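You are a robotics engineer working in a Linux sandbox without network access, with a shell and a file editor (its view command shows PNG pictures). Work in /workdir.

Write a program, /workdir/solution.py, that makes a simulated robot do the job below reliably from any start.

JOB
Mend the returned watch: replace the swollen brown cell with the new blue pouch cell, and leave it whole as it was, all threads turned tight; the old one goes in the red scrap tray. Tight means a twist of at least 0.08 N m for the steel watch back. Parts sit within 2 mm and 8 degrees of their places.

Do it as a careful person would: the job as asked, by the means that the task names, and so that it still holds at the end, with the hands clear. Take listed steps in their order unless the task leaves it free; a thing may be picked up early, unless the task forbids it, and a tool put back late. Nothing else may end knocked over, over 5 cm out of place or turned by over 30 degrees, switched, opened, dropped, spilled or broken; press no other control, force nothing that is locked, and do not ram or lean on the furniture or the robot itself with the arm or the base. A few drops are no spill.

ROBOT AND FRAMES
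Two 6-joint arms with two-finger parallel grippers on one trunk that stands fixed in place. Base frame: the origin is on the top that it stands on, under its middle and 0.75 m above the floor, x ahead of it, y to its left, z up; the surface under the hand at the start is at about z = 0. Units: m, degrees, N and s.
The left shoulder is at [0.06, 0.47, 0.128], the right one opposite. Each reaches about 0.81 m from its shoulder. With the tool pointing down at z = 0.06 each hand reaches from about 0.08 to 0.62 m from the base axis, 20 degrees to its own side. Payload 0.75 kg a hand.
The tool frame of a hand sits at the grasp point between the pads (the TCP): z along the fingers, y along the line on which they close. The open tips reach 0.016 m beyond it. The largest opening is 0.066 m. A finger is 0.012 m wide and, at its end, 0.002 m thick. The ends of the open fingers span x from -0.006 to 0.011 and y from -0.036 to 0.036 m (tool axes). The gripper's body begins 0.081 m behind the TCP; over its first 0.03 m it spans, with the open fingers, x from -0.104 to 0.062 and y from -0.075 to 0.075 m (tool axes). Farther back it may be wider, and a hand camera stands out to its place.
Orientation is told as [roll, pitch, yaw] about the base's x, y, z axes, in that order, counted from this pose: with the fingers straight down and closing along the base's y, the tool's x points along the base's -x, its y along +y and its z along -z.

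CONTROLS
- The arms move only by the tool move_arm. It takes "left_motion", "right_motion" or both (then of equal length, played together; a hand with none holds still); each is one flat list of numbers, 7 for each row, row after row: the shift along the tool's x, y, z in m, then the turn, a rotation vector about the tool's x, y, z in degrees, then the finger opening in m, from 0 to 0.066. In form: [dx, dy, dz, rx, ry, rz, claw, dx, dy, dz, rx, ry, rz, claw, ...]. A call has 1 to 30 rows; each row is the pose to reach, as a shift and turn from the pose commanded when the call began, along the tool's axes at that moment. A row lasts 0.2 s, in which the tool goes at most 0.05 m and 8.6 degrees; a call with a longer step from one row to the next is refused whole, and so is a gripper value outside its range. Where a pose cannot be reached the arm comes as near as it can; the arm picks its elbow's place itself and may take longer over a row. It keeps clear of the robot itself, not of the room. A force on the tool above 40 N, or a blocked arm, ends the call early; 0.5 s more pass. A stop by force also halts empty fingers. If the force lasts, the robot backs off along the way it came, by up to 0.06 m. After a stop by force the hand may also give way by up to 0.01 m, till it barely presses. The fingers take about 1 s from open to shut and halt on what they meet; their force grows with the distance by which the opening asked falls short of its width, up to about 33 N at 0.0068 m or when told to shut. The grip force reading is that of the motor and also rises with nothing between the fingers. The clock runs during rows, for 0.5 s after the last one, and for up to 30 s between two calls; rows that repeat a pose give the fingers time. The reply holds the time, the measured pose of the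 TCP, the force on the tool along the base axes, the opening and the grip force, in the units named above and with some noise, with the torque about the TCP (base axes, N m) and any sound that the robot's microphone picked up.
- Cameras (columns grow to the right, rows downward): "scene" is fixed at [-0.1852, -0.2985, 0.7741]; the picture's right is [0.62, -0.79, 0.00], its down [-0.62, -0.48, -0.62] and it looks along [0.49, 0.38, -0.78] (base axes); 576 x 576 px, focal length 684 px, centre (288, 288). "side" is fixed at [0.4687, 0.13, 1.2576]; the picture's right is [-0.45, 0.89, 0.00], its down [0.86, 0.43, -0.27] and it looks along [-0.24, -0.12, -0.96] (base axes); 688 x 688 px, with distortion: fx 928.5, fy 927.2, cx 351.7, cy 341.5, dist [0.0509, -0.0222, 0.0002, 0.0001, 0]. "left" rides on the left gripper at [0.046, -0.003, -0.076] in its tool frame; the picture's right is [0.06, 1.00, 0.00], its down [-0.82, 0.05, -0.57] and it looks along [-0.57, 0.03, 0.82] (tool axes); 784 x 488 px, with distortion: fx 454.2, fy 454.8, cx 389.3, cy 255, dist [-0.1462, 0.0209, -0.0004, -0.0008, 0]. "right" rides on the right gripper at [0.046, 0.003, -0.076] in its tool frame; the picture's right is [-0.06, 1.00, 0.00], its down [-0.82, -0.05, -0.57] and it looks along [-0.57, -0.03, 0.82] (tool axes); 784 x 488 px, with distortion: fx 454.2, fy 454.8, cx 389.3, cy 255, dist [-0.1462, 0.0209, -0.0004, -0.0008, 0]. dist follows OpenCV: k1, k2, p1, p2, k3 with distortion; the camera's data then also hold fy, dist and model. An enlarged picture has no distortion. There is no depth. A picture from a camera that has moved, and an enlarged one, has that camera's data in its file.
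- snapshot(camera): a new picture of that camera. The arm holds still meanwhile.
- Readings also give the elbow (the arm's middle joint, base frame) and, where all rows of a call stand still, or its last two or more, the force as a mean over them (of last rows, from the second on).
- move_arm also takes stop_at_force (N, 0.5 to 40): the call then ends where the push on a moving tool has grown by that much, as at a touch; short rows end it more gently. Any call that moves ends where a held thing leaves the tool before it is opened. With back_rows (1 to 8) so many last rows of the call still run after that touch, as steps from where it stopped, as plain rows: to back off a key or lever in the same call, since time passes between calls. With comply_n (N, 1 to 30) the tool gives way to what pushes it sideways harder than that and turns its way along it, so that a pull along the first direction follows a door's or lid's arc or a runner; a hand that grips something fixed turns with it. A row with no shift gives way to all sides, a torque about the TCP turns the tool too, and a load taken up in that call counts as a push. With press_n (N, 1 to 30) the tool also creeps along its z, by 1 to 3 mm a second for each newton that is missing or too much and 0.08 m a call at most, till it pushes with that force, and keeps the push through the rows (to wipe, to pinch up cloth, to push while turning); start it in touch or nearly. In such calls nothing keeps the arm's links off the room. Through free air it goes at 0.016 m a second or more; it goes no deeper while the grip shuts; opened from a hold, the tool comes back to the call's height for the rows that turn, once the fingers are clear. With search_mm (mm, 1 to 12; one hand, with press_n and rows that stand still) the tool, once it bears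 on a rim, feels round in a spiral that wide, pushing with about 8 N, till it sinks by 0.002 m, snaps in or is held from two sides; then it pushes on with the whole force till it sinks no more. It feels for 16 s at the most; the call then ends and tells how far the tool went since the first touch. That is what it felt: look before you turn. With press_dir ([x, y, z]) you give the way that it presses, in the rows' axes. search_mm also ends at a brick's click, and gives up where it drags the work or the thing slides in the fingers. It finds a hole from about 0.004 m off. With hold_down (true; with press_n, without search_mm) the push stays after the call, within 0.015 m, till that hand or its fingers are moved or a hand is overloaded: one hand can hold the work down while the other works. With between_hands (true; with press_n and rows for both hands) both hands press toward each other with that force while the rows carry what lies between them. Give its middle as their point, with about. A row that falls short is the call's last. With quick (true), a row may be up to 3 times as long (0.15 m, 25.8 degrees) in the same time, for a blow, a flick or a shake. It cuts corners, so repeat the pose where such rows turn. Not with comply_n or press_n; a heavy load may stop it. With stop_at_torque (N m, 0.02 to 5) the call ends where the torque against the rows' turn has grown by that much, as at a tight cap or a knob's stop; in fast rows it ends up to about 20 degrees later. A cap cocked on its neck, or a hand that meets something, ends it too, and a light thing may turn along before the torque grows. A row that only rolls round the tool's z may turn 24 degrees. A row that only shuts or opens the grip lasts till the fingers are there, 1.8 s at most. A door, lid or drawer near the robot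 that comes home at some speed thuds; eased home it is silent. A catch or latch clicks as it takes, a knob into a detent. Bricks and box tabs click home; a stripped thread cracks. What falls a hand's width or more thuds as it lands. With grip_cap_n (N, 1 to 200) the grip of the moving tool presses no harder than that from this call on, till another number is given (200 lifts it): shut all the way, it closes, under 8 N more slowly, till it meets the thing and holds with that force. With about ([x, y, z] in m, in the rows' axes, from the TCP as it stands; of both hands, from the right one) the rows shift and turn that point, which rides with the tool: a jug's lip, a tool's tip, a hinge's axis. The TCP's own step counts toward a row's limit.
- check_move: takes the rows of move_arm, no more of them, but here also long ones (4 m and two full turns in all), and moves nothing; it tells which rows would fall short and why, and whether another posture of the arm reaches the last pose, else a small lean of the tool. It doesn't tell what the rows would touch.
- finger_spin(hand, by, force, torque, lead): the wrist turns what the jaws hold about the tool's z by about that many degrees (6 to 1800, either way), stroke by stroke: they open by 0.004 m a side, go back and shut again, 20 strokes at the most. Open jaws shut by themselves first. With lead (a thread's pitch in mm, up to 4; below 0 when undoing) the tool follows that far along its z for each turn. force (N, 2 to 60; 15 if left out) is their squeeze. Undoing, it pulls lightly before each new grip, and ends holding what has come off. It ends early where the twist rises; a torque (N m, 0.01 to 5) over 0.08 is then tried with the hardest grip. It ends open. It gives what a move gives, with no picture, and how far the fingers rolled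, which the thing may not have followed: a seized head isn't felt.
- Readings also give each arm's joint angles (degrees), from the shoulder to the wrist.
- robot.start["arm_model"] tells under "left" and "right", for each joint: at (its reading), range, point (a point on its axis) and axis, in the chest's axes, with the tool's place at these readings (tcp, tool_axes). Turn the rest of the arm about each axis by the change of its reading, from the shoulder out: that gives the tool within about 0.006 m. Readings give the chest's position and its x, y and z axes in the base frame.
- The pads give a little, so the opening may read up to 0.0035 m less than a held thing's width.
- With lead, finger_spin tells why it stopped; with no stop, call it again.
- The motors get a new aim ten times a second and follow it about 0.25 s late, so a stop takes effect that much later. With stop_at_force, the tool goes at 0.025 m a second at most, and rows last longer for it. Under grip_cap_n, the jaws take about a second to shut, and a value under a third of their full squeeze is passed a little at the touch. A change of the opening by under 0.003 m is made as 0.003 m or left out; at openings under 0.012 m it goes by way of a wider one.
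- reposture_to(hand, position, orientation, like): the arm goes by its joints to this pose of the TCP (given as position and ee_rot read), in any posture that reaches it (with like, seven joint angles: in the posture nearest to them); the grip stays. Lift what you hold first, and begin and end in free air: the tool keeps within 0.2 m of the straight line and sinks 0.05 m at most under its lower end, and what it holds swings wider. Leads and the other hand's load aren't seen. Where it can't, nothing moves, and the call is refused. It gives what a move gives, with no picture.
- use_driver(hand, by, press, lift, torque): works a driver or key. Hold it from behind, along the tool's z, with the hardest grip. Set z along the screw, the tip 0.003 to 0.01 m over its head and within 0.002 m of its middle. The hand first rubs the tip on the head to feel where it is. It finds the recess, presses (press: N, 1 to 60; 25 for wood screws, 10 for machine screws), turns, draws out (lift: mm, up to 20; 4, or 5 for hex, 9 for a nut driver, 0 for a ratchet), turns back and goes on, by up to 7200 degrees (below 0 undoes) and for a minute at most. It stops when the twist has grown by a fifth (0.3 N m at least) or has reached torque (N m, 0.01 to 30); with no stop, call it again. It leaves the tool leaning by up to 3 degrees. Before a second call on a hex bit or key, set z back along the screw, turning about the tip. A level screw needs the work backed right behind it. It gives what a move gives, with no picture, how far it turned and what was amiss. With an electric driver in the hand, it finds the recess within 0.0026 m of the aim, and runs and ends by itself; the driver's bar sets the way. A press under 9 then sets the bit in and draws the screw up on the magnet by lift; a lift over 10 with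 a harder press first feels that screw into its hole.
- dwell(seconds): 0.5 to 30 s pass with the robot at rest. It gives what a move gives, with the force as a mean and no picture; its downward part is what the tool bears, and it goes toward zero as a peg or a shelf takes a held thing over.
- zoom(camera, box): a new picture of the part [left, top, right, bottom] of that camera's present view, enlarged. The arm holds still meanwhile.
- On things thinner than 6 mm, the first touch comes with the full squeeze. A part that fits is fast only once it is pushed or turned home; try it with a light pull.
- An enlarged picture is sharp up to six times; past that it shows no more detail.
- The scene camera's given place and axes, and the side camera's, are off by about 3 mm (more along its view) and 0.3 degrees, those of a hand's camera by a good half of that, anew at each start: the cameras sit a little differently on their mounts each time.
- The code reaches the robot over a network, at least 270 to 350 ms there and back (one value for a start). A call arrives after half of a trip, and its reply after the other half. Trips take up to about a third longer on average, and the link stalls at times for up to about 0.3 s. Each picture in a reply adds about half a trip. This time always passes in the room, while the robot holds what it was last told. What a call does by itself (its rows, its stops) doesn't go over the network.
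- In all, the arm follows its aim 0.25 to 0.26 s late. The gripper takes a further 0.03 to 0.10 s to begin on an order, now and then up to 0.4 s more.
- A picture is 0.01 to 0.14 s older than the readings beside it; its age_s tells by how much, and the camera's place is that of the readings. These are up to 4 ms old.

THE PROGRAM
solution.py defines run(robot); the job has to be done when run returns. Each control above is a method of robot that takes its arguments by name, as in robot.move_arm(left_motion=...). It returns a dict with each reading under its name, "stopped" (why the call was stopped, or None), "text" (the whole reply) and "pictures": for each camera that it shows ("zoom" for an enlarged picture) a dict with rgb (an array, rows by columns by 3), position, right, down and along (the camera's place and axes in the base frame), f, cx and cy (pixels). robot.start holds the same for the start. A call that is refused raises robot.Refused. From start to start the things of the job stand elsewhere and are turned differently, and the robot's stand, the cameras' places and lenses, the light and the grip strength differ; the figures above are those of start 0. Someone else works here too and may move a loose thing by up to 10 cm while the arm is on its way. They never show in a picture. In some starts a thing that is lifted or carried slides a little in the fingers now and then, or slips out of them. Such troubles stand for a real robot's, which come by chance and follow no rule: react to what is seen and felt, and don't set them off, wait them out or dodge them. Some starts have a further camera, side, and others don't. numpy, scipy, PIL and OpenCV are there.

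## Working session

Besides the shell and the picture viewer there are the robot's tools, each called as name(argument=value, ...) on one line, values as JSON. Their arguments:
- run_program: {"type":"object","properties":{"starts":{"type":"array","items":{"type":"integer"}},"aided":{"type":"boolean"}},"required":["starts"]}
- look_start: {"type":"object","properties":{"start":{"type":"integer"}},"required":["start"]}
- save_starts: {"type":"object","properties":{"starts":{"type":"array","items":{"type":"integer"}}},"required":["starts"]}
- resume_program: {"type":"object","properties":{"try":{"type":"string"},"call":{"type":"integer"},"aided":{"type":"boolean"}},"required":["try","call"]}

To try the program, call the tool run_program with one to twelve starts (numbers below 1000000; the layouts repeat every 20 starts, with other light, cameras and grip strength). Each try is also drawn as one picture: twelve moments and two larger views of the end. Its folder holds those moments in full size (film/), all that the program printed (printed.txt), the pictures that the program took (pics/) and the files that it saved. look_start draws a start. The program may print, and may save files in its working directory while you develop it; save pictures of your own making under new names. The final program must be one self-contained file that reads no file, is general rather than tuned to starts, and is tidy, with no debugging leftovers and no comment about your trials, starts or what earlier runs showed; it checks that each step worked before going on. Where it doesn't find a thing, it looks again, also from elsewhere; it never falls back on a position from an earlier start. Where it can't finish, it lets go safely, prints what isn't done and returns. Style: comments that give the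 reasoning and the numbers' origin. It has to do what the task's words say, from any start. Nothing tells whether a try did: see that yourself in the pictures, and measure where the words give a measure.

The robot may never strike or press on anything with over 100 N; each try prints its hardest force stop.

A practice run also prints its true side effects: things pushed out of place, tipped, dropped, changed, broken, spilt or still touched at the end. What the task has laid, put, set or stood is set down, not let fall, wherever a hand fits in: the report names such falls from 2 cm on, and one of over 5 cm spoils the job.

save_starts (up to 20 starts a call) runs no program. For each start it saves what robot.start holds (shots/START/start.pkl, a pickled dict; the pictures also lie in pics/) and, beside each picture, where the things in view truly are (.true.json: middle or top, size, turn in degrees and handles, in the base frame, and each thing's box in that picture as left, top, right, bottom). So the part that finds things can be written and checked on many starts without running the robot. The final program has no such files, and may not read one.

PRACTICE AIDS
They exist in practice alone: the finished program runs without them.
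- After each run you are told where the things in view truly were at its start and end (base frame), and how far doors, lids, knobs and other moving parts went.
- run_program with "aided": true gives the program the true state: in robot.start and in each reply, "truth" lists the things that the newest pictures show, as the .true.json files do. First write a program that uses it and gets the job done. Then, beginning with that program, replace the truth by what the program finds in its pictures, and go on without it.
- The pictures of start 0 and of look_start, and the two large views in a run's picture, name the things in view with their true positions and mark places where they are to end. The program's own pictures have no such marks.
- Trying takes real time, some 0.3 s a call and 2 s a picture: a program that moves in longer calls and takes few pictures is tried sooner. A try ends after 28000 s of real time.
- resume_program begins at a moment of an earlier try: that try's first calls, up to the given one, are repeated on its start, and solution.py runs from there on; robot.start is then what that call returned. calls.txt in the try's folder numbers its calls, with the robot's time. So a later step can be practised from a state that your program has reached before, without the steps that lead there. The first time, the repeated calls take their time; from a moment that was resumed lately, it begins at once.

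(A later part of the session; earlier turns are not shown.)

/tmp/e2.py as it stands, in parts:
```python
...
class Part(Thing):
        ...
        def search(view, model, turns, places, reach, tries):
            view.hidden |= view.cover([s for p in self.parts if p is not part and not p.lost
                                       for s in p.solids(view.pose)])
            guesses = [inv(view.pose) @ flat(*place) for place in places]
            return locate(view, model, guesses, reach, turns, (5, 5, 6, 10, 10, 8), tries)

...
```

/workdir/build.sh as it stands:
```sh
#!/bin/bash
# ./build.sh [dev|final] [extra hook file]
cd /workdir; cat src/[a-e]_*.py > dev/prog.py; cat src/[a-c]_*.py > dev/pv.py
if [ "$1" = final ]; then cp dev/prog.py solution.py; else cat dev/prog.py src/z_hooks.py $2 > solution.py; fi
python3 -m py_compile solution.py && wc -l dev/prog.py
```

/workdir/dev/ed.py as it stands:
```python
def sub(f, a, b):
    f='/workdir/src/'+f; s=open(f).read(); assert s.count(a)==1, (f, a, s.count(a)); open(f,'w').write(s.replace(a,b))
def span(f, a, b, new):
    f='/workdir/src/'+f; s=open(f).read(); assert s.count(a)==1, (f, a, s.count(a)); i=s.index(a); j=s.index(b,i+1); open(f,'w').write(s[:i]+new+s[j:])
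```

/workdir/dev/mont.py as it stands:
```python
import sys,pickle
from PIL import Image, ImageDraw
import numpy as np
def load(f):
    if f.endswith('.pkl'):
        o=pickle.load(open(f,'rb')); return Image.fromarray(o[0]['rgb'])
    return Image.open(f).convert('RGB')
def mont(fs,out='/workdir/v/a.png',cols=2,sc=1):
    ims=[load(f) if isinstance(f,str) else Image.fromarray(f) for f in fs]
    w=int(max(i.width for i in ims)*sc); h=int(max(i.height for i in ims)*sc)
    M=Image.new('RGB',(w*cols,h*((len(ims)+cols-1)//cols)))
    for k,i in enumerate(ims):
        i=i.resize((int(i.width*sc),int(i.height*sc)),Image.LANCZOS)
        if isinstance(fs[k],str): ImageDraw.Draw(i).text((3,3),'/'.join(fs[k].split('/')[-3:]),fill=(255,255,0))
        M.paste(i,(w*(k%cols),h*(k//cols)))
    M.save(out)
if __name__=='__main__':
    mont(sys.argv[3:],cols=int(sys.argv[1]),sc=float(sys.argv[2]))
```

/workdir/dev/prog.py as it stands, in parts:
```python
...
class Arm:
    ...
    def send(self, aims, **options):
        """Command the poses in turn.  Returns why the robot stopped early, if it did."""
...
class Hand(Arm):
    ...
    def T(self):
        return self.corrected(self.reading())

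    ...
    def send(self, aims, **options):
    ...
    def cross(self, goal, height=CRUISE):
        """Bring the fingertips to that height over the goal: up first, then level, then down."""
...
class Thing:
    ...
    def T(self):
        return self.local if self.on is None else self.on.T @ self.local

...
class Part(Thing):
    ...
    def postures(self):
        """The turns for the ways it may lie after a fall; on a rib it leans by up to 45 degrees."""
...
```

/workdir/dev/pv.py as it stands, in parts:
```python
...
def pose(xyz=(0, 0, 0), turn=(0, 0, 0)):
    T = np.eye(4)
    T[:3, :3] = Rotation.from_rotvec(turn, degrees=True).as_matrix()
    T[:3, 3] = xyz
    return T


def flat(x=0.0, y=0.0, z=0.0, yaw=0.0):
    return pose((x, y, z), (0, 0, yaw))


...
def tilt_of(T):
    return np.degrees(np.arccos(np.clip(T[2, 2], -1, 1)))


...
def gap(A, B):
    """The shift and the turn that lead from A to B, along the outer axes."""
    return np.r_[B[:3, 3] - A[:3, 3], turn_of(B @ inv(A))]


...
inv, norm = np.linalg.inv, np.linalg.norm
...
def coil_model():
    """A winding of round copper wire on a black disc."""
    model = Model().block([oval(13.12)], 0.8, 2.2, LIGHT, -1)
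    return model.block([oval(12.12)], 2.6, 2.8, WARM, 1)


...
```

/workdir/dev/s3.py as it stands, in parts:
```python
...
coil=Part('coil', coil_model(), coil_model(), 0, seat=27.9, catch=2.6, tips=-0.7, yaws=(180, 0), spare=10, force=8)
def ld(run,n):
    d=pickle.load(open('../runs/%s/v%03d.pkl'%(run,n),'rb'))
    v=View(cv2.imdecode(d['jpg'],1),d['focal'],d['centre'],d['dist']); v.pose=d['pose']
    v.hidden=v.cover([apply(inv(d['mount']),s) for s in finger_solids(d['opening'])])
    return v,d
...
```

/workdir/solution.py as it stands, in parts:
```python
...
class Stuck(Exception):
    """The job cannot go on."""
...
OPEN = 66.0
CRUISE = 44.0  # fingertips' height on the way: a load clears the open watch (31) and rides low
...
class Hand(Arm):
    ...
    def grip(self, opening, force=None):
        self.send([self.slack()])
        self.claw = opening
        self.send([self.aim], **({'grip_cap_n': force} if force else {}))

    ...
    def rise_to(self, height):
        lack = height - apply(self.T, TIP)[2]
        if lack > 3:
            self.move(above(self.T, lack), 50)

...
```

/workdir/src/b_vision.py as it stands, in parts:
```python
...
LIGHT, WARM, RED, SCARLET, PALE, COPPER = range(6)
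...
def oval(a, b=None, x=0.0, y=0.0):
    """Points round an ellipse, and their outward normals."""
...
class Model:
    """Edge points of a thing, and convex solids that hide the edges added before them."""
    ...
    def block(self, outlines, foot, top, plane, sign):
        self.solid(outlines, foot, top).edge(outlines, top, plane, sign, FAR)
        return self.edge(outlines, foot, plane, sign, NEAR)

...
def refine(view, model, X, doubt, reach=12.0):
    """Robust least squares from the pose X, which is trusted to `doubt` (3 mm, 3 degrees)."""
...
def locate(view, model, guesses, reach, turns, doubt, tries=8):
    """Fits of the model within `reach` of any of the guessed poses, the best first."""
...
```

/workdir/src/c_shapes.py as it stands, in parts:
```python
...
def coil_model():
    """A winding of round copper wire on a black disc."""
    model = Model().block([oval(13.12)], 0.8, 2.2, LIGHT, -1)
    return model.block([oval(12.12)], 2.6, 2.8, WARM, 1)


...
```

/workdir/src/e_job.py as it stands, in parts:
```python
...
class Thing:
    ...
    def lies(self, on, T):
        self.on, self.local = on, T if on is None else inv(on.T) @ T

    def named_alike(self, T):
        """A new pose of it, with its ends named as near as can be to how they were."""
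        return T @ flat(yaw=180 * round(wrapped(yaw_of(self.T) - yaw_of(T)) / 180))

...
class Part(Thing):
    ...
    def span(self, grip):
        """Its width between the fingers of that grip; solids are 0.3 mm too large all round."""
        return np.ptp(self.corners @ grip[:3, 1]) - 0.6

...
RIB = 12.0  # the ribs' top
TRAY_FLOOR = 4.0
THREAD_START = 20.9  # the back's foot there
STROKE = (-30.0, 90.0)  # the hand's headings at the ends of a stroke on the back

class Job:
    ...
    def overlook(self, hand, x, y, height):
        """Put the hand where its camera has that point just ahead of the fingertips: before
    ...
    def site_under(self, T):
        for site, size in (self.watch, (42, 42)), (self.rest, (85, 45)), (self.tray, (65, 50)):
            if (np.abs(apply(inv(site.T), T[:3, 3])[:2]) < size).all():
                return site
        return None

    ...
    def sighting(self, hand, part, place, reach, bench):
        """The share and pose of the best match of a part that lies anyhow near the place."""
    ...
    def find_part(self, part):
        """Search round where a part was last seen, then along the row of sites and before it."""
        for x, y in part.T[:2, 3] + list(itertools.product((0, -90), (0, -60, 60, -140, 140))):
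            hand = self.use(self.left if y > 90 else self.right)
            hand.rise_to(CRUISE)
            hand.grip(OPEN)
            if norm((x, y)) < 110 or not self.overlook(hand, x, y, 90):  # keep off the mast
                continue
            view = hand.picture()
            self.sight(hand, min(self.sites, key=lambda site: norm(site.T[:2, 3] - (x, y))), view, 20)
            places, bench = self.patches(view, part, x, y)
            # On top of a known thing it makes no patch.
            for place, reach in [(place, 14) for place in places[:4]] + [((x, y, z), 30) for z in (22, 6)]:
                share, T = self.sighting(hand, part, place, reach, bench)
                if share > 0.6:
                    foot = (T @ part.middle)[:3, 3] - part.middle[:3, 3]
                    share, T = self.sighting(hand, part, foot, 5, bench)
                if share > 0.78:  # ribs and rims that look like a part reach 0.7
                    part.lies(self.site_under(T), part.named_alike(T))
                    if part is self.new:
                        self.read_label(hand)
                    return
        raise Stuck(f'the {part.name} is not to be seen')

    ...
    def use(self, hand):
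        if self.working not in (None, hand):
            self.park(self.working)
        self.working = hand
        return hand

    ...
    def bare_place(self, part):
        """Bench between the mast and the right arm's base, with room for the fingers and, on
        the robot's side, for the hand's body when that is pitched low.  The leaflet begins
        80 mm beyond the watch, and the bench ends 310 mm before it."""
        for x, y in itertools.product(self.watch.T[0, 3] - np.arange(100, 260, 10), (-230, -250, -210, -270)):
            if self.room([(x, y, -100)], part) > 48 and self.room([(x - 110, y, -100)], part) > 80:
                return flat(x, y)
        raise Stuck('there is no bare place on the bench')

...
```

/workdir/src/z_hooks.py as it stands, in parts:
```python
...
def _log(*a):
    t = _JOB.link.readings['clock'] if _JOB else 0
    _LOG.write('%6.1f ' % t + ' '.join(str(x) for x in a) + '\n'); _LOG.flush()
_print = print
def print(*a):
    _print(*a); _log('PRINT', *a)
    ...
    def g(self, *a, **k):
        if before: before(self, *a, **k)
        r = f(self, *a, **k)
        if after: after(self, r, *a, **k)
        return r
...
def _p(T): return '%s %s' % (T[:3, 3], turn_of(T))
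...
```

```bash
cd /workdir/dev && cat > s5.py <<'E'
from s3 import *
rng=np.random.default_rng(0)
def mk(plane,r=12.12):
    return Model().block([oval(13.12)], 0.8, 2.2, LIGHT, -1).block([oval(r)], 2.6, 2.8, plane, 1)
def twice(plane,r=12.15):
    return mk(plane,r).block([oval(r)], 2.6, 2.8, plane, 1)
models=[('now',coil_model()),('cop',mk(5,12.15)),('cop2x',twice(5))]
tot=np.zeros((len(models),4))
for name,v,p in cases:
    ref=v.pose@locate(v,mk(5),[inv(v.pose)@flat(*p)],10,coil.postures(),(5,5,6,10,10,8),30)[0].X
    ok=lambda T: norm(T[:3,3]-ref[:3,3])<3 and norm(T[:3,2]-ref[:3,2])<0.15
    places=[p+rng.uniform(-1,1,3)*(3,3,6) for _ in range(5)]
    starts=[ref@pose(rng.uniform(-2,2,3),rng.uniform(-5,5,3)) for _ in range(8)]
    out=[]
    for k,(mn,m) in enumerate(models):
        a=[]
        for q in places:
            fits=[f for f in locate(v,m,[inv(v.pose)@flat(*q)],7,coil.postures(),(5,5,6,10,10,8),30) if f.sound]
            f=max(fits,key=lambda f:f.share,default=None)
            a.append((f.share if ok(v.pose@f.X) else -f.share) if f else 0)
        b=[]
        for S in starts:
            under=flat(*S[:3,3]); d=(3,3,3,4,4,.01)
            f=max([refine(v,m,inv(v.pose)@S,d,6)]+locate(v,m,[inv(v.pose)@under],7,[inv(under)@S],d),key=lambda f:f.merit)
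            b.append(0 if not f.sound else 1 if ok(v.pose@f.X) else -1)
        a,b=np.array(a),np.array(b); tot[k]+=(a>.78).sum(),(a<0).sum(),(b>0).sum(),(b<0).sum()
        out.append('%s %s +%d -%d'%(mn,' '.join('%3.0f'%(100*x) for x in a),(b>0).sum(),(b<0).sum()))
    print('%-8s'%name,' | '.join(out))
print(tot)
E
python3 s5.py
```

```text
802:109  now  93  91  91  96  91 +8 -0 | cop  96  92  92  96  92 +8 -0 | cop2x  95  92  92  96  92 +8 -0
802:110  now  78  77  76  77 -70 +8 -0 | cop  77  78  75  84   0 +8 -0 | cop2x  77  78  75  84   0 +8 -0
802:111  now  93  90  93  91  92 +8 -0 | cop  93  92  92  91  92 +8 -0 | cop2x  93  92  92  91  92 +8 -0
802:112  now  70 -70  70  70  70 +6 -0 | cop  72   0  72  73  75 +8 -0 | cop2x  72   0  72  73  75 +8 -0
802:114  now  90 -90  91  90  89 +8 -0 | cop  91  90  87  91  92 +8 -0 | cop2x  92  90  87  91  92 +8 -0
802:115  now  90  92  92  89  91 +8 -0 | cop  93  93  92  93  93 +8 -0 | cop2x  93  93  92  93  93 +8 -0
802:118  now  97  95  92  92  92 +8 -0 | cop  96  96  92  92  92 +8 -0 | cop2x  96  96  92  94  92 +8 -0
802:119  now  78  78  78  79  81 +8 -0 | cop  79  77  79  79  78 +8 -0 | cop2x  79  77  79  80  78 +8 -0
814:60   now  92  91  90  92  86 +8 -0 | cop  93  91  92  91  92 +8 -0 | cop2x  93  91  92  91  92 +8 -0
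814:61   now -86 -75  84 -80  86 +8 -0 | cop  85  88  88  85  86 +8 -0 | cop2x  85  88  88  85  86 +8 -0
814:65   now  94  90  94  94  85 +8 -0 | cop  92  92  92  92  89 +8 -0 | cop2x  92  92  92  92  89 +8 -0
814:66   now -87  83  85  74  82 +8 -0 | cop  84  83  84  86  87 +8 -0 | cop2x  84  83  84  83  88 +8 -0
814:68   now  79  79 -80  76  80 +8 -0 | cop  79  80  81  77  80 +8 -0 | cop2x  79  79  78  77  80 +8 -0
814:69   now  69  68  75  73  75 +7 -0 | cop  76  75  78  76  78 +8 -0 | cop2x  76  75  78  76  78 +8 -0
814:93   now  75  75  75  75  74 +8 -0 | cop  75   0  75  76  75 +8 -0 | cop2x  76  75  75  75  75 +8 -0
[[ 45.   8. 117.   0.]
 [ 55.   0. 120.   0.]
 [ 56.   0. 120.   0.]]
```

```bash
cd /workdir/dev && cat > s6.py <<'E'
from s3 import *
np.set_printoptions(precision=2, suppress=True)
def mk(plane,r=12.12):
    return Model().block([oval(13.12)], 0.8, 2.2, LIGHT, -1).block([oval(r)], 2.6, 2.8, plane, 1)
R={r:[] for r in (12.12,12.16,12.2)}
for f in sorted(glob.glob('../runs/036*/log.txt')):
    run=f.split('/')[2]
    for m in re.finditer(r'fit pic(\d+) coil r7 share (0\.9|1\.0|0\.8)',open(f).read()):
        v,d=ld(run,int(m[1])); S=d['things']['coil']; dd=(3,3,3,4,4,.01); under=flat(*S[:3,3])
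        def fit(mo): return max([refine(v,mo,inv(v.pose)@S,dd,6)]+locate(v,mo,[inv(v.pose)@under],9,[inv(under)@S],dd),key=lambda f:f.merit)
        a=fit(coil_model())
        if a.share<.8: continue
        for r in R:
            b=fit(mk(COPPER,r)); g=gap(a.X,b.X); R[r].append([*g[:3],norm(g[3:5]),a.share,b.share,b.sound])
for r,x in R.items():
    x=np.array(x); print(r,len(x),'mean',x.mean(0),'sd',x.std(0)[:4],'max',np.abs(x).max(0)[:4],'min share',x[:,5].min())
E
python3 s6.py
```

```text
12.12 116 mean [-0.01  0.04 -0.13  0.3   0.95  0.94  1.  ] sd [0.05 0.09 0.32 0.3 ] max [0.27 0.89 2.56 2.1 ] min share 0.8173076923076923
12.16 116 mean [ 0.    0.01 -0.02  0.29  0.95  0.95  1.  ] sd [0.06 0.1  0.34 0.29] max [0.33 0.88 2.59 2.11] min share 0.81
12.2 116 mean [ 0.   -0.03  0.13  0.43  0.95  0.96  1.  ] sd [0.06 0.1  0.4  0.35] max [0.31 0.86 2.55 1.82] min share 0.79
```

```bash
cd /workdir/dev && cat > s6.py <<'E'
from s3 import *
np.set_printoptions(precision=2, suppress=True)
def mk(plane,r=12.12):
    return Model().block([oval(13.12)], 0.8, 2.2, LIGHT, -1).block([oval(r)], 2.6, 2.8, plane, 1)
Z=[]
for f in sorted(glob.glob('../runs/03[46]*/log.txt')):
    run=f.split('/')[2]; t=open(f).read()
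    for m in re.finditer(r'fit pic(\d+) coil r7 share (0\.9|1\.0|0\.8).*\n.*look coil in site (.*)',t):
        v,d=ld(run,int(m[1])); S=d['things']['coil']; dd=(3,3,3,4,4,.01); under=flat(*S[:3,3])
        def fit(mo): return max([refine(v,mo,inv(v.pose)@S,dd,6)]+locate(v,mo,[inv(v.pose)@under],9,[inv(under)@S],dd),key=lambda f:f.merit)
        a=fit(coil_model()); b=fit(mk(COPPER,12.16)); g=gap(a.X,b.X)
        if norm(g[:3])>0.45 or norm(g[3:5])>1.2: print(run,m[1],'%.2f %.2f'%(a.share,b.share),(v.pose@b.X)[:3,3]-(v.pose@a.X)[:3,3],'tilt %.1f %.1f'%(tilt_of(v.pose@a.X),tilt_of(v.pose@b.X)),m[3][:60])
E
python3 s6.py
```

```text
034_start602 93 0.96 0.93 [ 0.27 -0.29  0.85] tilt 2.2 1.2 [ 1.49  0.81 35.86] [ 1.09 -0.81  0.01] in hand [-0.32 -0.08
034_start603 24 0.93 0.93 [-0.19 -0.27  0.56] tilt 1.8 0.6 [-52.05  22.47  20.94] [ 1.4  -0.43 -0.37] in hand [ 0.35 -0
034_start609 67 0.99 0.98 [ 0.06 -0.12  0.08] tilt 1.9 0.8 [-50.5   22.07  11.99] [-0.22 -1.01 -0.24] 
034_start609 75 0.96 0.94 [ 0.18 -0.16  0.5 ] tilt 2.5 0.7 [-0.18 -0.33 32.8 ] [-0.35 -0.72  0.23] in hand [0.34 0.12 3
034_start609 76 0.83 0.90 [ 0.23  0.18 -0.05] tilt 3.0 4.7 [-1.1  -0.16 29.44] [-0.49 -2.74  0.02] in hand [0.78 0.32 2
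034_start611 67 0.93 0.96 [ 0.03 -0.35  1.44] tilt 0.9 0.5 [-0.09  0.05 31.57] [ 0.28  0.05 -0.18] in hand [-1.18 -0.06
034_start611 68 0.90 0.93 [-0.08 -0.11  0.94] tilt 2.3 0.7 [ 0.18  0.16 28.98] [ 0.19 -0.57 -0.17] in hand [-1.26 -0.06
034_start614 66 0.89 0.90 [-0.24 -0.04  0.38] tilt 2.4 0.3 [ 1.01  0.77 32.03] [ 0.11 -0.39  0.01] in hand [ 0.22 -0.09
034_start614 68 0.88 0.87 [-0.07 -1.02  1.38] tilt 0.5 0.2 [-0.23  0.29 28.45] [ 0.15 -0.14  0.14] in hand [ 0.19 -0.09
034_start615 24 0.97 0.93 [ 0.42 -0.43  1.18] tilt 2.9 0.3 [-50.39  21.66  21.37] [-0.15  0.26 -0.07] in hand [-0.88 -0
034_start616 24 0.97 0.91 [-0.06 -0.3   0.49] tilt 2.0 1.1 [-49.91  21.15  21.12] [-0.29  1.63 -0.42] in hand [-0.13  0
034_start616 56 1.00 0.97 [-0.1  -0.31  0.57] tilt 1.1 0.8 [-49.81  21.15  12.77] [-0.58 -0.76  0.18] 
034_start618 67 0.89 0.89 [-0.37 -0.31  1.15] tilt 2.4 0.3 [ 0.46  0.31 27.81] [-0.38 -0.82  0.24] in hand [-1.43 -0.09
036_start800 25 0.98 0.98 [-0.1  -0.35  0.86] tilt 0.4 0.6 [-49.86  22.28  12.11] [-0.15 -0.69  0.14] 
036_start801 57 0.92 0.91 [ 0.14 -0.18  0.49] tilt 0.7 0.8 [-49.71  22.98  12.04] [-0.22 -0.67 -0.15] 
036_start803 63 0.80 0.93 [ 0.53 -0.61  2.63] tilt 0.4 0.3 [-49.73  22.53  11.88] [-0.69 -0.57 24.78] 
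036_start803 67 0.91 0.88 [-0.11 -0.32  0.65] tilt 0.6 0.6 [ 0.02 -0.11 31.6 ] [-0.2  -0.71 -0.02] in hand [ 0.62 -0.02
036_start804 25 0.98 0.94 [ 0.31 -0.22  0.76] tilt 1.8 0.4 [-50.27  23.57  12.01] [-0.59 -0.06  0.17] 
036_start804 64 0.95 0.96 [-0.06 -0.25  0.47] tilt 1.6 2.4 [ 0.22 -0.56 28.37] [-1.15 -2.19  0.24] in hand [ 0.23 -0.03
036_start807 29 0.96 0.95 [-0.3  -0.31  0.84] tilt 3.2 0.6 [-49.39  21.79  22.01] [ 0.11  0.25 -0.46] in hand [ 0.39 -0
036_start808 24 0.94 0.97 [-0.08 -0.2   0.4 ] tilt 1.2 0.4 [-49.48  22.74  21.8 ] [ 0.28 -0.19 -0.21] in hand [-0.57 -0
```

```bash
cd /workdir/dev && cat > p1.py <<'E'
from ed import *
sub('c_shapes.py',"model.block([oval(12.12)], 2.6, 2.8, WARM, 1)","model.block([oval(12.16)], 2.6, 2.8, COPPER, 1)")
f='e_job.py'
span(f,"""                share, T = self.sighting(hand, part, place, reach, bench)
""","""                    part.lies(self.site_under(T), part.named_alike(T))
""","""                share, T = self.sighting(hand, part, place, reach, bench)
                # The leaflet's drawings look like the parts.
                if share < 0.6 or T[0, 3] > self.watch.T[0, 3] + LEAFLET and not self.site_under(T):
                    continue
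                foot = (T @ part.middle)[:3, 3] - part.middle[:3, 3]
                closer, T = self.sighting(hand, part, foot, 5, bench)
                # Ribs and rims reach 0.7; enlarging fades the coil's black rim to about that.
                if closer > 0.78 or part is self.coil and closer and share > 0.78:
""")
sub(f,"""TRAY_FLOOR = 4.0
""","""TRAY_FLOOR = 4.0
LEAFLET = 80.0  # it stands at least so far beyond the watch
""")
sub(f,"""the robot's side, for the hand's body when that is pitched low.  The leaflet begins
        80 mm beyond the watch, and the bench ends 310 mm before it.\"\"\"""","""the robot's side, for the hand's body when that is pitched low.  The bench ends
        310 mm before the watch.\"\"\"""")
E
python3 p1.py; cat > x_coil.py <<'E'

# the coil is let go over the open watch, and the job ends once it lies on the rest
_DONE = []
_lower = Job.lower
def _l(self, hand, part, site, spot):
    if part is self.coil and not _DONE:
        _DONE.append(1); r = self.link.robot.start
        rng = np.random.default_rng(int(r['pictures']['scene']['rgb'][::7, ::7].sum()))
        a, d = rng.uniform(0, 2 * np.pi), rng.uniform(5, 35)
        hand.cross(flat(d * np.cos(a), d * np.sin(a)) @ hand.T)
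        _log('DROP', part.name, _p(part.T)); _print('DROP coil %.0f' % d)
        hand.held = None; hand.claw = part.width + 6; hand.send([hand.aim]); hand.claw = 0; hand.held = part; hand.send([hand.aim])
    return _lower(self, hand, part, site, spot)
Job.lower = _l
_steps = Job.steps
Job.steps = lambda self: _steps(self)[:4]
E
cd .. && ./build.sh dev dev/x_coil.py && grep -n -A28 "def find_part" src/e_job.py
```

```text
1610 dev/prog.py
279:    def find_part(self, part):
280-        """Search round where a part was last seen, then along the row of sites and before it."""
281-        for x, y in part.T[:2, 3] + list(itertools.product((0, -90), (0, -60, 60, -140, 140))):
282-            hand = self.use(self.left if y > 90 else self.right)
283-            hand.rise_to(CRUISE)
284-            hand.grip(OPEN)
285-            if norm((x, y)) < 110 or not self.overlook(hand, x, y, 90):  # keep off the mast
286-                continue
287-            view = hand.picture()
288-            self.sight(hand, min(self.sites, key=lambda site: norm(site.T[:2, 3] - (x, y))), view, 20)
289-            places, bench = self.patches(view, part, x, y)
290-            # On top of a known thing it makes no patch.
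291-            for place, reach in [(place, 14) for place in places[:4]] + [((x, y, z), 30) for z in (22, 6)]:
292-                share, T = self.sighting(hand, part, place, reach, bench)
293-                # The leaflet's drawings look like the parts.
294-                if share < 0.6 or T[0, 3] > self.watch.T[0, 3] + LEAFLET and not self.site_under(T):
295-                    continue
296-                foot = (T @ part.middle)[:3, 3] - part.middle[:3, 3]
297-                closer, T = self.sighting(hand, part, foot, 5, bench)
298-                # Ribs and rims reach 0.7; enlarging fades the coil's black rim to about that.
299-                if closer > 0.78 or part is self.coil and closer and share > 0.78:
300-                    part.lies(self.site_under(T), part.named_alike(T))
301-                    if part is self.new:
302-                        self.read_label(hand)
303-                    return
304-        raise Stuck(f'the {part.name} is not to be seen')
305-
306-    def find_new_cell(self, hand):
307-        """It lies on a rib.  One picture doesn't always show both ends of the rest."""
```

run_program(starts=[900,902,903,905,906,909,910,912,913,914,916,917])

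```text
start 900: the program ran to its end; ended at 319 s after 188 calls; force stops 0; side effects: none; picture: runs/037_start900/film.png
truly, at the start (base frame, m): blue pouch cell middle [0.186, -0.149, 0.015], turned -93.0 degrees; round watch case middle [0.32, -0.07, 0.019], turned -90.0 degrees; steel watch back middle [0.32, -0.07, 0.026], turned -90.0 degrees; red scrap tray top [0.3, 0.159, 0.004], turned -117.0 degrees; small blue parts rest middle [0.205, -0.206, 0.006], turned -93.0 degrees; red scrap tray middle [0.3, 0.159, 0.013], turned -117.0 degrees; repair leaflet middle [0.523, -0.027, 0.133], turned -96.0 degrees
truly, at the end (base frame, m): blue pouch cell middle [0.186, -0.149, 0.015], turned -93.0 degrees; copper charging coil middle [0.231, -0.157, 0.013], turned -130.0 degrees; round watch case middle [0.32, -0.07, 0.019], turned -90.0 degrees; steel watch back middle [0.206, -0.207, 0.019], turned 152.0 degrees; red scrap tray top [0.3, 0.159, 0.004], turned -117.0 degrees; small blue parts rest middle [0.205, -0.206, 0.006], turned -93.0 degrees; repair leaflet middle [0.523, -0.027, 0.133], turned -96.0 degrees; red scrap tray middle [0.3, 0.159, 0.013], turned -117.0 degrees
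DROP coil 20
take out the coil: the coil has left the fingers
The watch is mended.

start 902: the program ran to its end; ended at 442 s after 258 calls; force stops 0; side effects: none; picture: runs/037_start902/film.png
truly, at the start (base frame, m): blue pouch cell middle [0.155, -0.094, 0.015], turned -110.0 degrees; round watch case middle [0.17, 0.03, 0.019], turned -90.0 degrees; steel watch back middle [0.17, 0.03, 0.026], turned -90.0 degrees; red scrap tray top [0.093, 0.171, 0.004], turned -70.0 degrees; repair leaflet middle [0.411, 0.013, 0.133], turned -107.0 degrees; small blue parts rest middle [0.157, -0.154, 0.006], turned -110.0 degrees; red scrap tray middle [0.093, 0.171, 0.013], turned -70.0 degrees
truly, at the end (base frame, m): blue pouch cell middle [0.155, -0.094, 0.015], turned -110.0 degrees; copper charging coil middle [0.188, -0.022, 0.003], turned 91.0 degrees; round watch case middle [0.17, 0.03, 0.019], turned -90.0 degrees; white cell clip middle [0.17, 0.03, 0.026], turned -90.0 degrees; steel watch back middle [0.157, -0.155, 0.019], turned 130.0 degrees; swollen brown cell middle [0.17, 0.03, 0.024], turned -90.0 degrees; red scrap tray top [0.093, 0.171, 0.004], turned -70.0 degrees; red scrap tray middle [0.093, 0.171, 0.013], turned -70.0 degrees; small blue parts rest middle [0.157, -0.154, 0.006], turned -110.0 degrees; repair leaflet middle [0.411, 0.013, 0.133], turned -107.0 degrees
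DROP coil 23
take out the coil: the coil has left the fingers
Giving up: the coil is not to be seen.  Not done: take out the coil.

start 903: the program ran to its end; ended at 406 s after 229 calls; force stops 0; side effects: none; picture: runs/037_start903/film.png
truly, at the start (base frame, m): blue pouch cell middle [0.129, -0.184, 0.015], turned -88.0 degrees; round watch case middle [0.22, -0.07, 0.019], turned -90.0 degrees; steel watch back middle [0.22, -0.07, 0.026], turned -90.0 degrees; red scrap tray top [0.118, 0.124, 0.004], turned -94.0 degrees; repair leaflet middle [0.41, -0.163, 0.133], turned -89.0 degrees; red scrap tray middle [0.118, 0.124, 0.013], turned -94.0 degrees; small blue parts rest middle [0.153, -0.24, 0.006], turned -88.0 degrees
truly, at the end (base frame, m): blue pouch cell middle [0.129, -0.184, 0.015], turned -88.0 degrees; copper charging coil middle [0.175, -0.189, 0.013], turned -31.0 degrees; round watch case middle [0.22, -0.07, 0.019], turned -90.0 degrees; white cell clip middle [0.22, -0.07, 0.026], turned -90.0 degrees; steel watch back middle [0.154, -0.241, 0.019], turned 155.0 degrees; swollen brown cell middle [0.22, -0.07, 0.024], turned -90.0 degrees; red scrap tray top [0.118, 0.124, 0.004], turned -94.0 degrees; small blue parts rest middle [0.153, -0.24, 0.006], turned -88.0 degrees; repair leaflet middle [0.41, -0.163, 0.133], turned -89.0 degrees; red scrap tray middle [0.118, 0.124, 0.013], turned -94.0 degrees
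DROP coil 23
take out the coil: the coil has left the fingers
take out the coil: the coil has left the fingers
The watch is mended.

start 905: the program ran to its end; ended at 395 s after 220 calls; force stops 0; side effects: none; picture: runs/037_start905/film.png
truly, at the start (base frame, m): blue pouch cell middle [0.27, -0.172, 0.015], turned -132.0 degrees; round watch case middle [0.27, -0.02, 0.019], turned -90.0 degrees; steel watch back middle [0.27, -0.02, 0.026], turned -90.0 degrees; red scrap tray top [0.201, 0.133, 0.004], turned -65.0 degrees; repair leaflet middle [0.488, -0.153, 0.133], turned -85.0 degrees; red scrap tray middle [0.201, 0.133, 0.013], turned -65.0 degrees; small blue parts rest middle [0.249, -0.228, 0.006], turned -132.0 degrees
truly, at the end (base frame, m): blue pouch cell middle [0.27, -0.172, 0.015], turned -132.0 degrees; copper charging coil middle [0.299, -0.205, 0.013], turned -3.0 degrees; round watch case middle [0.27, -0.02, 0.019], turned -90.0 degrees; white cell clip middle [0.27, -0.02, 0.026], turned -90.0 degrees; steel watch back middle [0.248, -0.228, 0.019], turned 106.0 degrees; swollen brown cell middle [0.27, -0.02, 0.024], turned -90.0 degrees; red scrap tray top [0.201, 0.133, 0.004], turned -65.0 degrees; small blue parts rest middle [0.249, -0.228, 0.006], turned -132.0 degrees; repair leaflet middle [0.488, -0.153, 0.133], turned -85.0 degrees; red scrap tray middle [0.201, 0.133, 0.013], turned -65.0 degrees
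DROP coil 24
take out the coil: the coil has left the fingers
The watch is mended.

start 906: the program ran to its end; ended at 370 s after 230 calls; force stops 0; side effects: none; picture: runs/037_start906/film.png
truly, at the start (base frame, m): blue pouch cell middle [0.174, -0.246, 0.015], turned -94.0 degrees; round watch case middle [0.17, -0.07, 0.019], turned -90.0 degrees; steel watch back middle [0.17, -0.07, 0.026], turned -90.0 degrees; red scrap tray top [0.139, 0.098, 0.004], turned -77.0 degrees; repair leaflet middle [0.427, -0.17, 0.133], turned -106.0 degrees; small blue parts rest middle [0.193, -0.303, 0.006], turned -94.0 degrees
truly, at the end (base frame, m): blue pouch cell middle [0.174, -0.246, 0.015], turned -94.0 degrees; copper charging coil middle [0.159, -0.015, 0.005], turned 70.0 degrees; round watch case middle [0.17, -0.07, 0.019], turned -90.0 degrees; white cell clip middle [0.17, -0.07, 0.026], turned -90.0 degrees; steel watch back middle [0.193, -0.305, 0.019], turned 144.0 degrees; swollen brown cell middle [0.17, -0.07, 0.024], turned -90.0 degrees; red scrap tray top [0.139, 0.098, 0.004], turned -77.0 degrees; red scrap tray middle [0.139, 0.098, 0.013], turned -77.0 degrees; small blue parts rest middle [0.193, -0.303, 0.006], turned -94.0 degrees; repair leaflet middle [0.427, -0.17, 0.133], turned -106.0 degrees
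DROP coil 18
take out the coil: the coil has left the fingers
Giving up: the coil is not to be seen.  Not done: take out the coil.

start 909: the program ran to its end; ended at 598 s after 347 calls; force stops 0; side effects: none; picture: runs/037_start909/film.png
truly, at the start (base frame, m): blue pouch cell middle [0.131, -0.117, 0.015], turned -100.0 degrees; round watch case middle [0.12, 0.03, 0.019], turned -90.0 degrees; steel watch back middle [0.12, 0.03, 0.026], turned -90.0 degrees; red scrap tray top [0.012, 0.196, 0.004], turned -61.0 degrees; repair leaflet middle [0.362, -0.002, 0.133], turned -77.0 degrees; small blue parts rest middle [0.143, -0.175, 0.006], turned -100.0 degrees; red scrap tray middle [0.012, 0.196, 0.013], turned -61.0 degrees
truly, at the end (base frame, m): blue pouch cell middle [0.131, -0.117, 0.015], turned -100.0 degrees; copper charging coil middle [0.095, 0.032, 0.021], turned -105.0 degrees; round watch case middle [0.12, 0.03, 0.019], turned -90.0 degrees; white cell clip middle [0.12, 0.03, 0.026], turned -90.0 degrees; steel watch back middle [0.143, -0.175, 0.019], turned 137.0 degrees; swollen brown cell middle [0.12, 0.03, 0.024], turned -90.0 degrees; red scrap tray top [0.012, 0.196, 0.004], turned -61.0 degrees; red scrap tray middle [0.012, 0.196, 0.013], turned -61.0 degrees; repair leaflet middle [0.362, -0.002, 0.133], turned -77.0 degrees; small blue parts rest middle [0.143, -0.175, 0.006], turned -100.0 degrees
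DROP coil 20
take out the coil: the coil has left the fingers
take out the coil: the coil is not where it should be
take out the coil: the fingers do not get round the coil
take out the coil: the coil has left the fingers
take out the coil: the coil is not where it should be
Giving up: the coil is not to be seen.  Not done: take out the coil.

start 910: the program ran to its end; ended at 412 s after 223 calls; force stops 0; side effects: none; picture: runs/037_start910/film.png
truly, at the start (base frame, m): blue pouch cell middle [0.162, -0.18, 0.015], turned -91.0 degrees; round watch case middle [0.22, -0.02, 0.019], turned -90.0 degrees; steel watch back middle [0.22, -0.02, 0.026], turned -90.0 degrees; red scrap tray top [0.205, 0.206, 0.004], turned -107.0 degrees; repair leaflet middle [0.465, -0.043, 0.133], turned -109.0 degrees; red scrap tray middle [0.205, 0.206, 0.013], turned -107.0 degrees; small blue parts rest middle [0.184, -0.236, 0.006], turned -91.0 degrees
truly, at the end (base frame, m): blue pouch cell middle [0.162, -0.18, 0.015], turned -91.0 degrees; copper charging coil middle [0.207, -0.186, 0.013], turned 10.0 degrees; round watch case middle [0.22, -0.02, 0.019], turned -90.0 degrees; white cell clip middle [0.22, -0.02, 0.026], turned -90.0 degrees; steel watch back middle [0.184, -0.235, 0.019], turned 145.0 degrees; swollen brown cell middle [0.22, -0.02, 0.024], turned -90.0 degrees; red scrap tray top [0.205, 0.206, 0.004], turned -107.0 degrees; small blue parts rest middle [0.184, -0.236, 0.006], turned -91.0 degrees; repair leaflet middle [0.465, -0.043, 0.133], turned -109.0 degrees; red scrap tray middle [0.205, 0.206, 0.013], turned -107.0 degrees
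DROP coil 23
take out the coil: the coil has left the fingers
take out the coil: the coil has left the fingers
The watch is mended.

start 912: the program ran to its end; ended at 418 s after 238 calls; force stops 0; side effects: none; picture: runs/037_start912/film.png
truly, at the start (base frame, m): blue pouch cell middle [0.042, -0.208, 0.015], turned -79.0 degrees; round watch case middle [0.12, -0.02, 0.019], turned -90.0 degrees; steel watch back middle [0.12, -0.02, 0.026], turned -90.0 degrees; red scrap tray top [0.101, 0.179, 0.004], turned -122.0 degrees; repair leaflet middle [0.369, -0.017, 0.133], turned -103.0 degrees; red scrap tray middle [0.101, 0.179, 0.013], turned -122.0 degrees; small blue parts rest middle [0.074, -0.259, 0.006], turned -79.0 degrees
truly, at the end (base frame, m): blue pouch cell middle [0.042, -0.208, 0.015], turned -79.0 degrees; copper charging coil middle [0.086, -0.206, 0.013], turned -115.0 degrees; round watch case middle [0.12, -0.02, 0.019], turned -90.0 degrees; white cell clip middle [0.12, -0.02, 0.026], turned -90.0 degrees; steel watch back middle [0.074, -0.258, 0.019], turned 158.0 degrees; swollen brown cell middle [0.12, -0.02, 0.024], turned -90.0 degrees; red scrap tray top [0.101, 0.179, 0.004], turned -122.0 degrees; small blue parts rest middle [0.074, -0.259, 0.006], turned -79.0 degrees; repair leaflet middle [0.369, -0.017, 0.133], turned -103.0 degrees; red scrap tray middle [0.101, 0.179, 0.013], turned -122.0 degrees
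DROP coil 35
take out the coil: the coil has left the fingers
take out the coil: the right hand was stopped: out of reach
take out the coil: the fingers do not get round the coil
The watch is mended.

start 913: the program ran to its end; ended at 502 s after 283 calls; force stops 0; side effects: none; picture: runs/037_start913/film.png
truly, at the start (base frame, m): blue pouch cell middle [0.175, -0.208, 0.015], turned -121.0 degrees; round watch case middle [0.17, -0.02, 0.019], turned -90.0 degrees; steel watch back middle [0.17, -0.02, 0.026], turned -90.0 degrees; red scrap tray top [0.192, 0.165, 0.004], turned -67.0 degrees; repair leaflet middle [0.386, 0.086, 0.133], turned -89.0 degrees; small blue parts rest middle [0.166, -0.268, 0.006], turned -121.0 degrees; red scrap tray middle [0.192, 0.165, 0.013], turned -67.0 degrees
truly, at the end (base frame, m): blue pouch cell middle [0.176, -0.208, 0.015], turned -121.0 degrees; copper charging coil middle [0.169, 0.041, 0.005], turned 83.0 degrees; round watch case middle [0.17, -0.02, 0.019], turned -90.0 degrees; white cell clip middle [0.17, -0.02, 0.026], turned -90.0 degrees; steel watch back middle [0.167, -0.266, 0.019], turned 117.0 degrees; swollen brown cell middle [0.17, -0.02, 0.024], turned -90.0 degrees; red scrap tray top [0.192, 0.165, 0.004], turned -67.0 degrees; red scrap tray middle [0.192, 0.165, 0.013], turned -67.0 degrees; repair leaflet middle [0.386, 0.086, 0.133], turned -89.0 degrees; small blue parts rest middle [0.166, -0.267, 0.006], turned -121.0 degrees
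take out the coil: the coil has left the fingers
DROP coil 12
take out the coil: the coil has left the fingers
Giving up: the coil is not to be seen.  Not done: take out the coil.

start 914: the program ran to its end; ended at 415 s after 240 calls; force stops 0; side effects: none; picture: runs/037_start914/film.png
truly, at the start (base frame, m): blue pouch cell middle [0.134, -0.18, 0.015], turned -98.0 degrees; round watch case middle [0.27, -0.02, 0.019], turned -90.0 degrees; steel watch back middle [0.27, -0.02, 0.026], turned -90.0 degrees; red scrap tray top [0.2, 0.158, 0.004], turned -68.0 degrees; red scrap tray middle [0.2, 0.158, 0.013], turned -68.0 degrees; repair leaflet middle [0.517, -0.111, 0.133], turned -101.0 degrees; small blue parts rest middle [0.149, -0.238, 0.006], turned -98.0 degrees
truly, at the end (base frame, m): blue pouch cell middle [0.134, -0.18, 0.015], turned -98.0 degrees; copper charging coil middle [0.179, -0.188, 0.013], turned 63.0 degrees; round watch case middle [0.27, -0.02, 0.019], turned -90.0 degrees; white cell clip middle [0.27, -0.02, 0.026], turned -90.0 degrees; steel watch back middle [0.149, -0.237, 0.019], turned 138.0 degrees; swollen brown cell middle [0.27, -0.02, 0.024], turned -90.0 degrees; red scrap tray top [0.2, 0.158, 0.004], turned -68.0 degrees; small blue parts rest middle [0.149, -0.238, 0.006], turned -98.0 degrees; repair leaflet middle [0.517, -0.111, 0.133], turned -101.0 degrees; red scrap tray middle [0.2, 0.158, 0.013], turned -68.0 degrees
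DROP coil 9
take out the coil: the coil has left the fingers
The watch is mended.

start 916: the program ran to its end; ended at 393 s after 227 calls; force stops 0; side effects: none; picture: runs/037_start916/film.png
truly, at the start (base frame, m): blue pouch cell middle [0.156, -0.131, 0.015], turned -125.0 degrees; round watch case middle [0.17, 0.03, 0.019], turned -90.0 degrees; steel watch back middle [0.17, 0.03, 0.026], turned -90.0 degrees; red scrap tray top [0.074, 0.167, 0.004], turned -114.0 degrees; repair leaflet middle [0.425, -0.051, 0.133], turned -94.0 degrees; small blue parts rest middle [0.143, -0.19, 0.006], turned -125.0 degrees; red scrap tray middle [0.074, 0.167, 0.013], turned -114.0 degrees
truly, at the end (base frame, m): blue pouch cell middle [0.156, -0.131, 0.015], turned -125.0 degrees; copper charging coil middle [0.19, -0.161, 0.013], turned 88.0 degrees; round watch case middle [0.17, 0.03, 0.019], turned -90.0 degrees; white cell clip middle [0.17, 0.03, 0.026], turned -90.0 degrees; steel watch back middle [0.143, -0.19, 0.019], turned 113.0 degrees; swollen brown cell middle [0.17, 0.03, 0.024], turned -90.0 degrees; red scrap tray top [0.074, 0.167, 0.004], turned -114.0 degrees; small blue parts rest middle [0.142, -0.19, 0.006], turned -125.0 degrees; repair leaflet middle [0.425, -0.051, 0.133], turned -94.0 degrees; red scrap tray middle [0.074, 0.167, 0.013], turned -114.0 degrees
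DROP coil 8
take out the coil: the coil has left the fingers
The watch is mended.

start 917: the program ran to its end; ended at 457 s after 266 calls; force stops 0; side effects: none; picture: runs/037_start917/film.png
truly, at the start (base frame, m): blue pouch cell middle [0.176, -0.13, 0.015], turned -106.0 degrees; round watch case middle [0.17, 0.03, 0.019], turned -90.0 degrees; steel watch back middle [0.17, 0.03, 0.026], turned -90.0 degrees; red scrap tray top [0.086, 0.245, 0.004], turned -82.0 degrees; repair leaflet middle [0.429, 0.011, 0.133], turned -79.0 degrees; small blue parts rest middle [0.182, -0.19, 0.006], turned -106.0 degrees; red scrap tray middle [0.086, 0.245, 0.013], turned -82.0 degrees
truly, at the end (base frame, m): 
DROP coil 33
take out the coil: the coil has left the fingers
Giving up: the coil is not to be seen.  Not done: take out the coil.
```

```bash
cd /workdir && F=""; for r in 902 906 913 917 909; do n=$(grep -A12 "FIND_PART coil" runs/037_start$r/log.txt | grep -o "pic[0-9]* watch r10" | tail -1 | grep -o "pic[0-9]*"); last=$(grep -n "FIND_PART coil" runs/037_start$r/log.txt | tail -1 | cut -d: -f1); k=$(tail -n +$last runs/037_start$r/log.txt | grep -o "pic[0-9]*" | head -1 | tr -dc 0-9); k2=$(tail -n +$last runs/037_start$r/log.txt | grep "coil r30" | grep -o "pic[0-9]*" | head -1 | tr -dc 0-9); F="$F runs/037_start$r/o$(printf %03d $k).jpg runs/037_start$r/o$(printf %03d $k2).jpg"; done; python3 dev/mont.py 4 0.5 $F
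```

```text
(no output)
```

View /workdir/v/a.png

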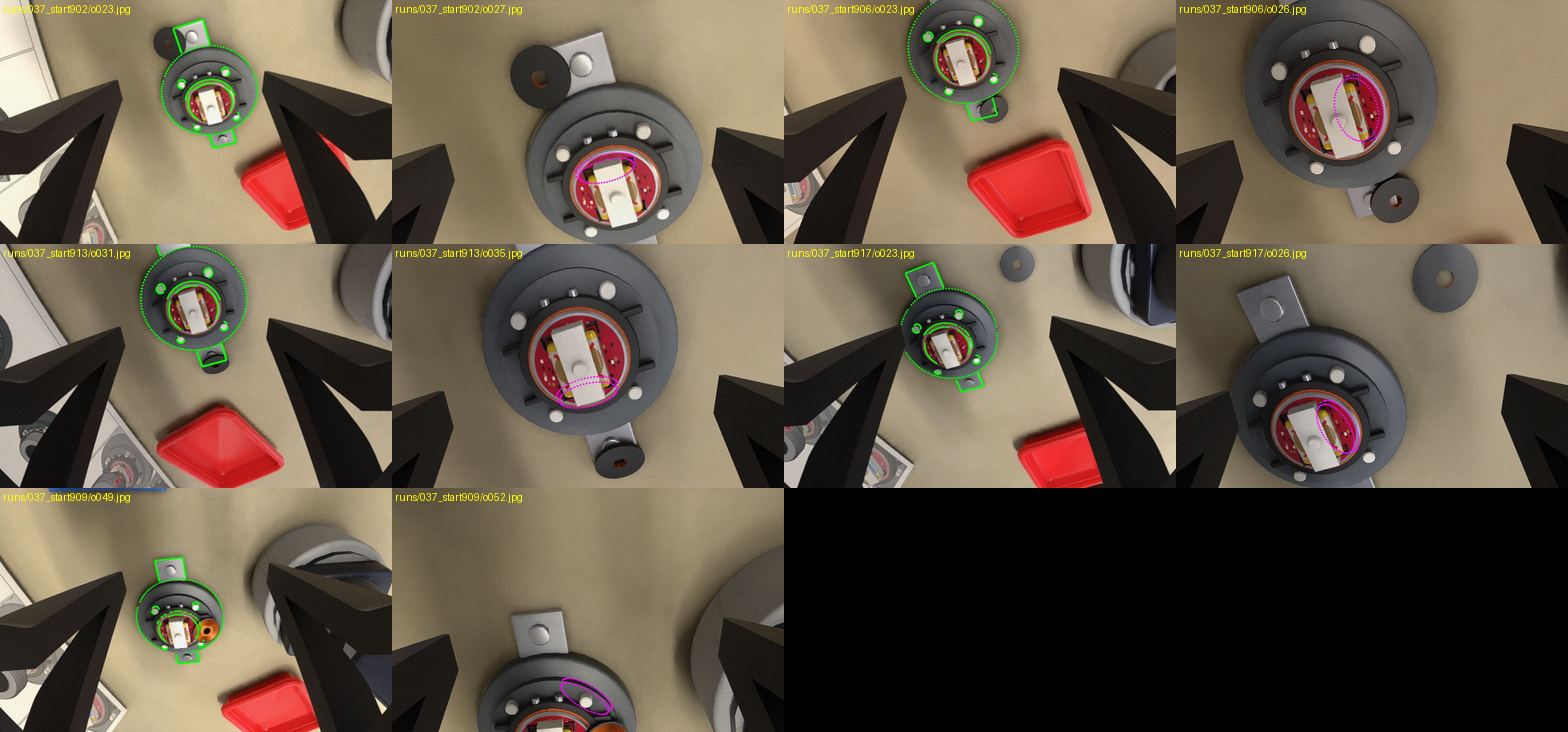

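```bash
cd /workdir/dev && cat > p1.py <<'E'
from ed import *
f='e_job.py'
sub(f,"""            hand = self.use(self.left if y > 90 else self.right)
            hand.rise_to(CRUISE)
            hand.grip(OPEN)
            if norm((x, y)) < 110 or not self.overlook(hand, x, y, 90):  # keep off the mast
                continue
""","""            station = np.multiply((x, y), max(110 / norm((x, y)), 1))  # 110 mm keep it off the mast
            hand = self.use(self.left if station[1] > 90 else self.right)
            hand.rise_to(CRUISE)
            hand.grip(OPEN)
            if not self.overlook(hand, *station, 90):
                continue
""")
sub(f,"""        raise Stuck(f'the {part.name} is not to be seen')

    def find_new_cell""","""        raise Stuck(f'the {part.name} is not to be seen, or lies upside down')

    def find_new_cell""")
E
python3 p1.py; cd .. && ./build.sh final && python3 - <<'E'
import ast,re
src=open('solution.py').read(); t=ast.parse(src)
words=re.findall(r'[A-Za-z_]\w*',src)
from collections import Counter
c=Counter(words)
print('defined once only:',[n.name for n in ast.walk(t) if isinstance(n,(ast.FunctionDef,ast.ClassDef)) and c[n.name]<2 and not n.name.startswith('__')])
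for fn in ast.walk(t):
    if isinstance(fn,ast.FunctionDef):
        loads={n.id for n in ast.walk(fn) if isinstance(n,ast.Name) and isinstance(n.ctx,ast.Load)}
        for a in fn.args.args+fn.args.kwonlyargs:
            if a.arg not in loads and a.arg not in('self','cls'): print('unused arg',fn.name,a.arg)
        for n in ast.walk(fn):
            if isinstance(n,ast.Name) and isinstance(n.ctx,ast.Store) and n.id not in loads and n.id!='_': print('unused var',fn.name,n.id)
st={n.attr for n in ast.walk(t) if isinstance(n,ast.Attribute) and isinstance(n.ctx,ast.Store)}
ld={n.attr for n in ast.walk(t) if isinstance(n,ast.Attribute) and isinstance(n.ctx,ast.Load)}
print('attrs never read',st-ld); print('longest line',max(map(len,src.splitlines())))
print([l for l in src.splitlines() if re.search(r'\bopen\(|pickle|truth|trial|debug',l)])
E
mkdir -p hist/src_038 && cp src/*.py hist/src_038/ && cp solution.py hist/final_038.py
```

```text
1611 dev/prog.py
defined once only: []
attrs never read set()
longest line 112
[]
```

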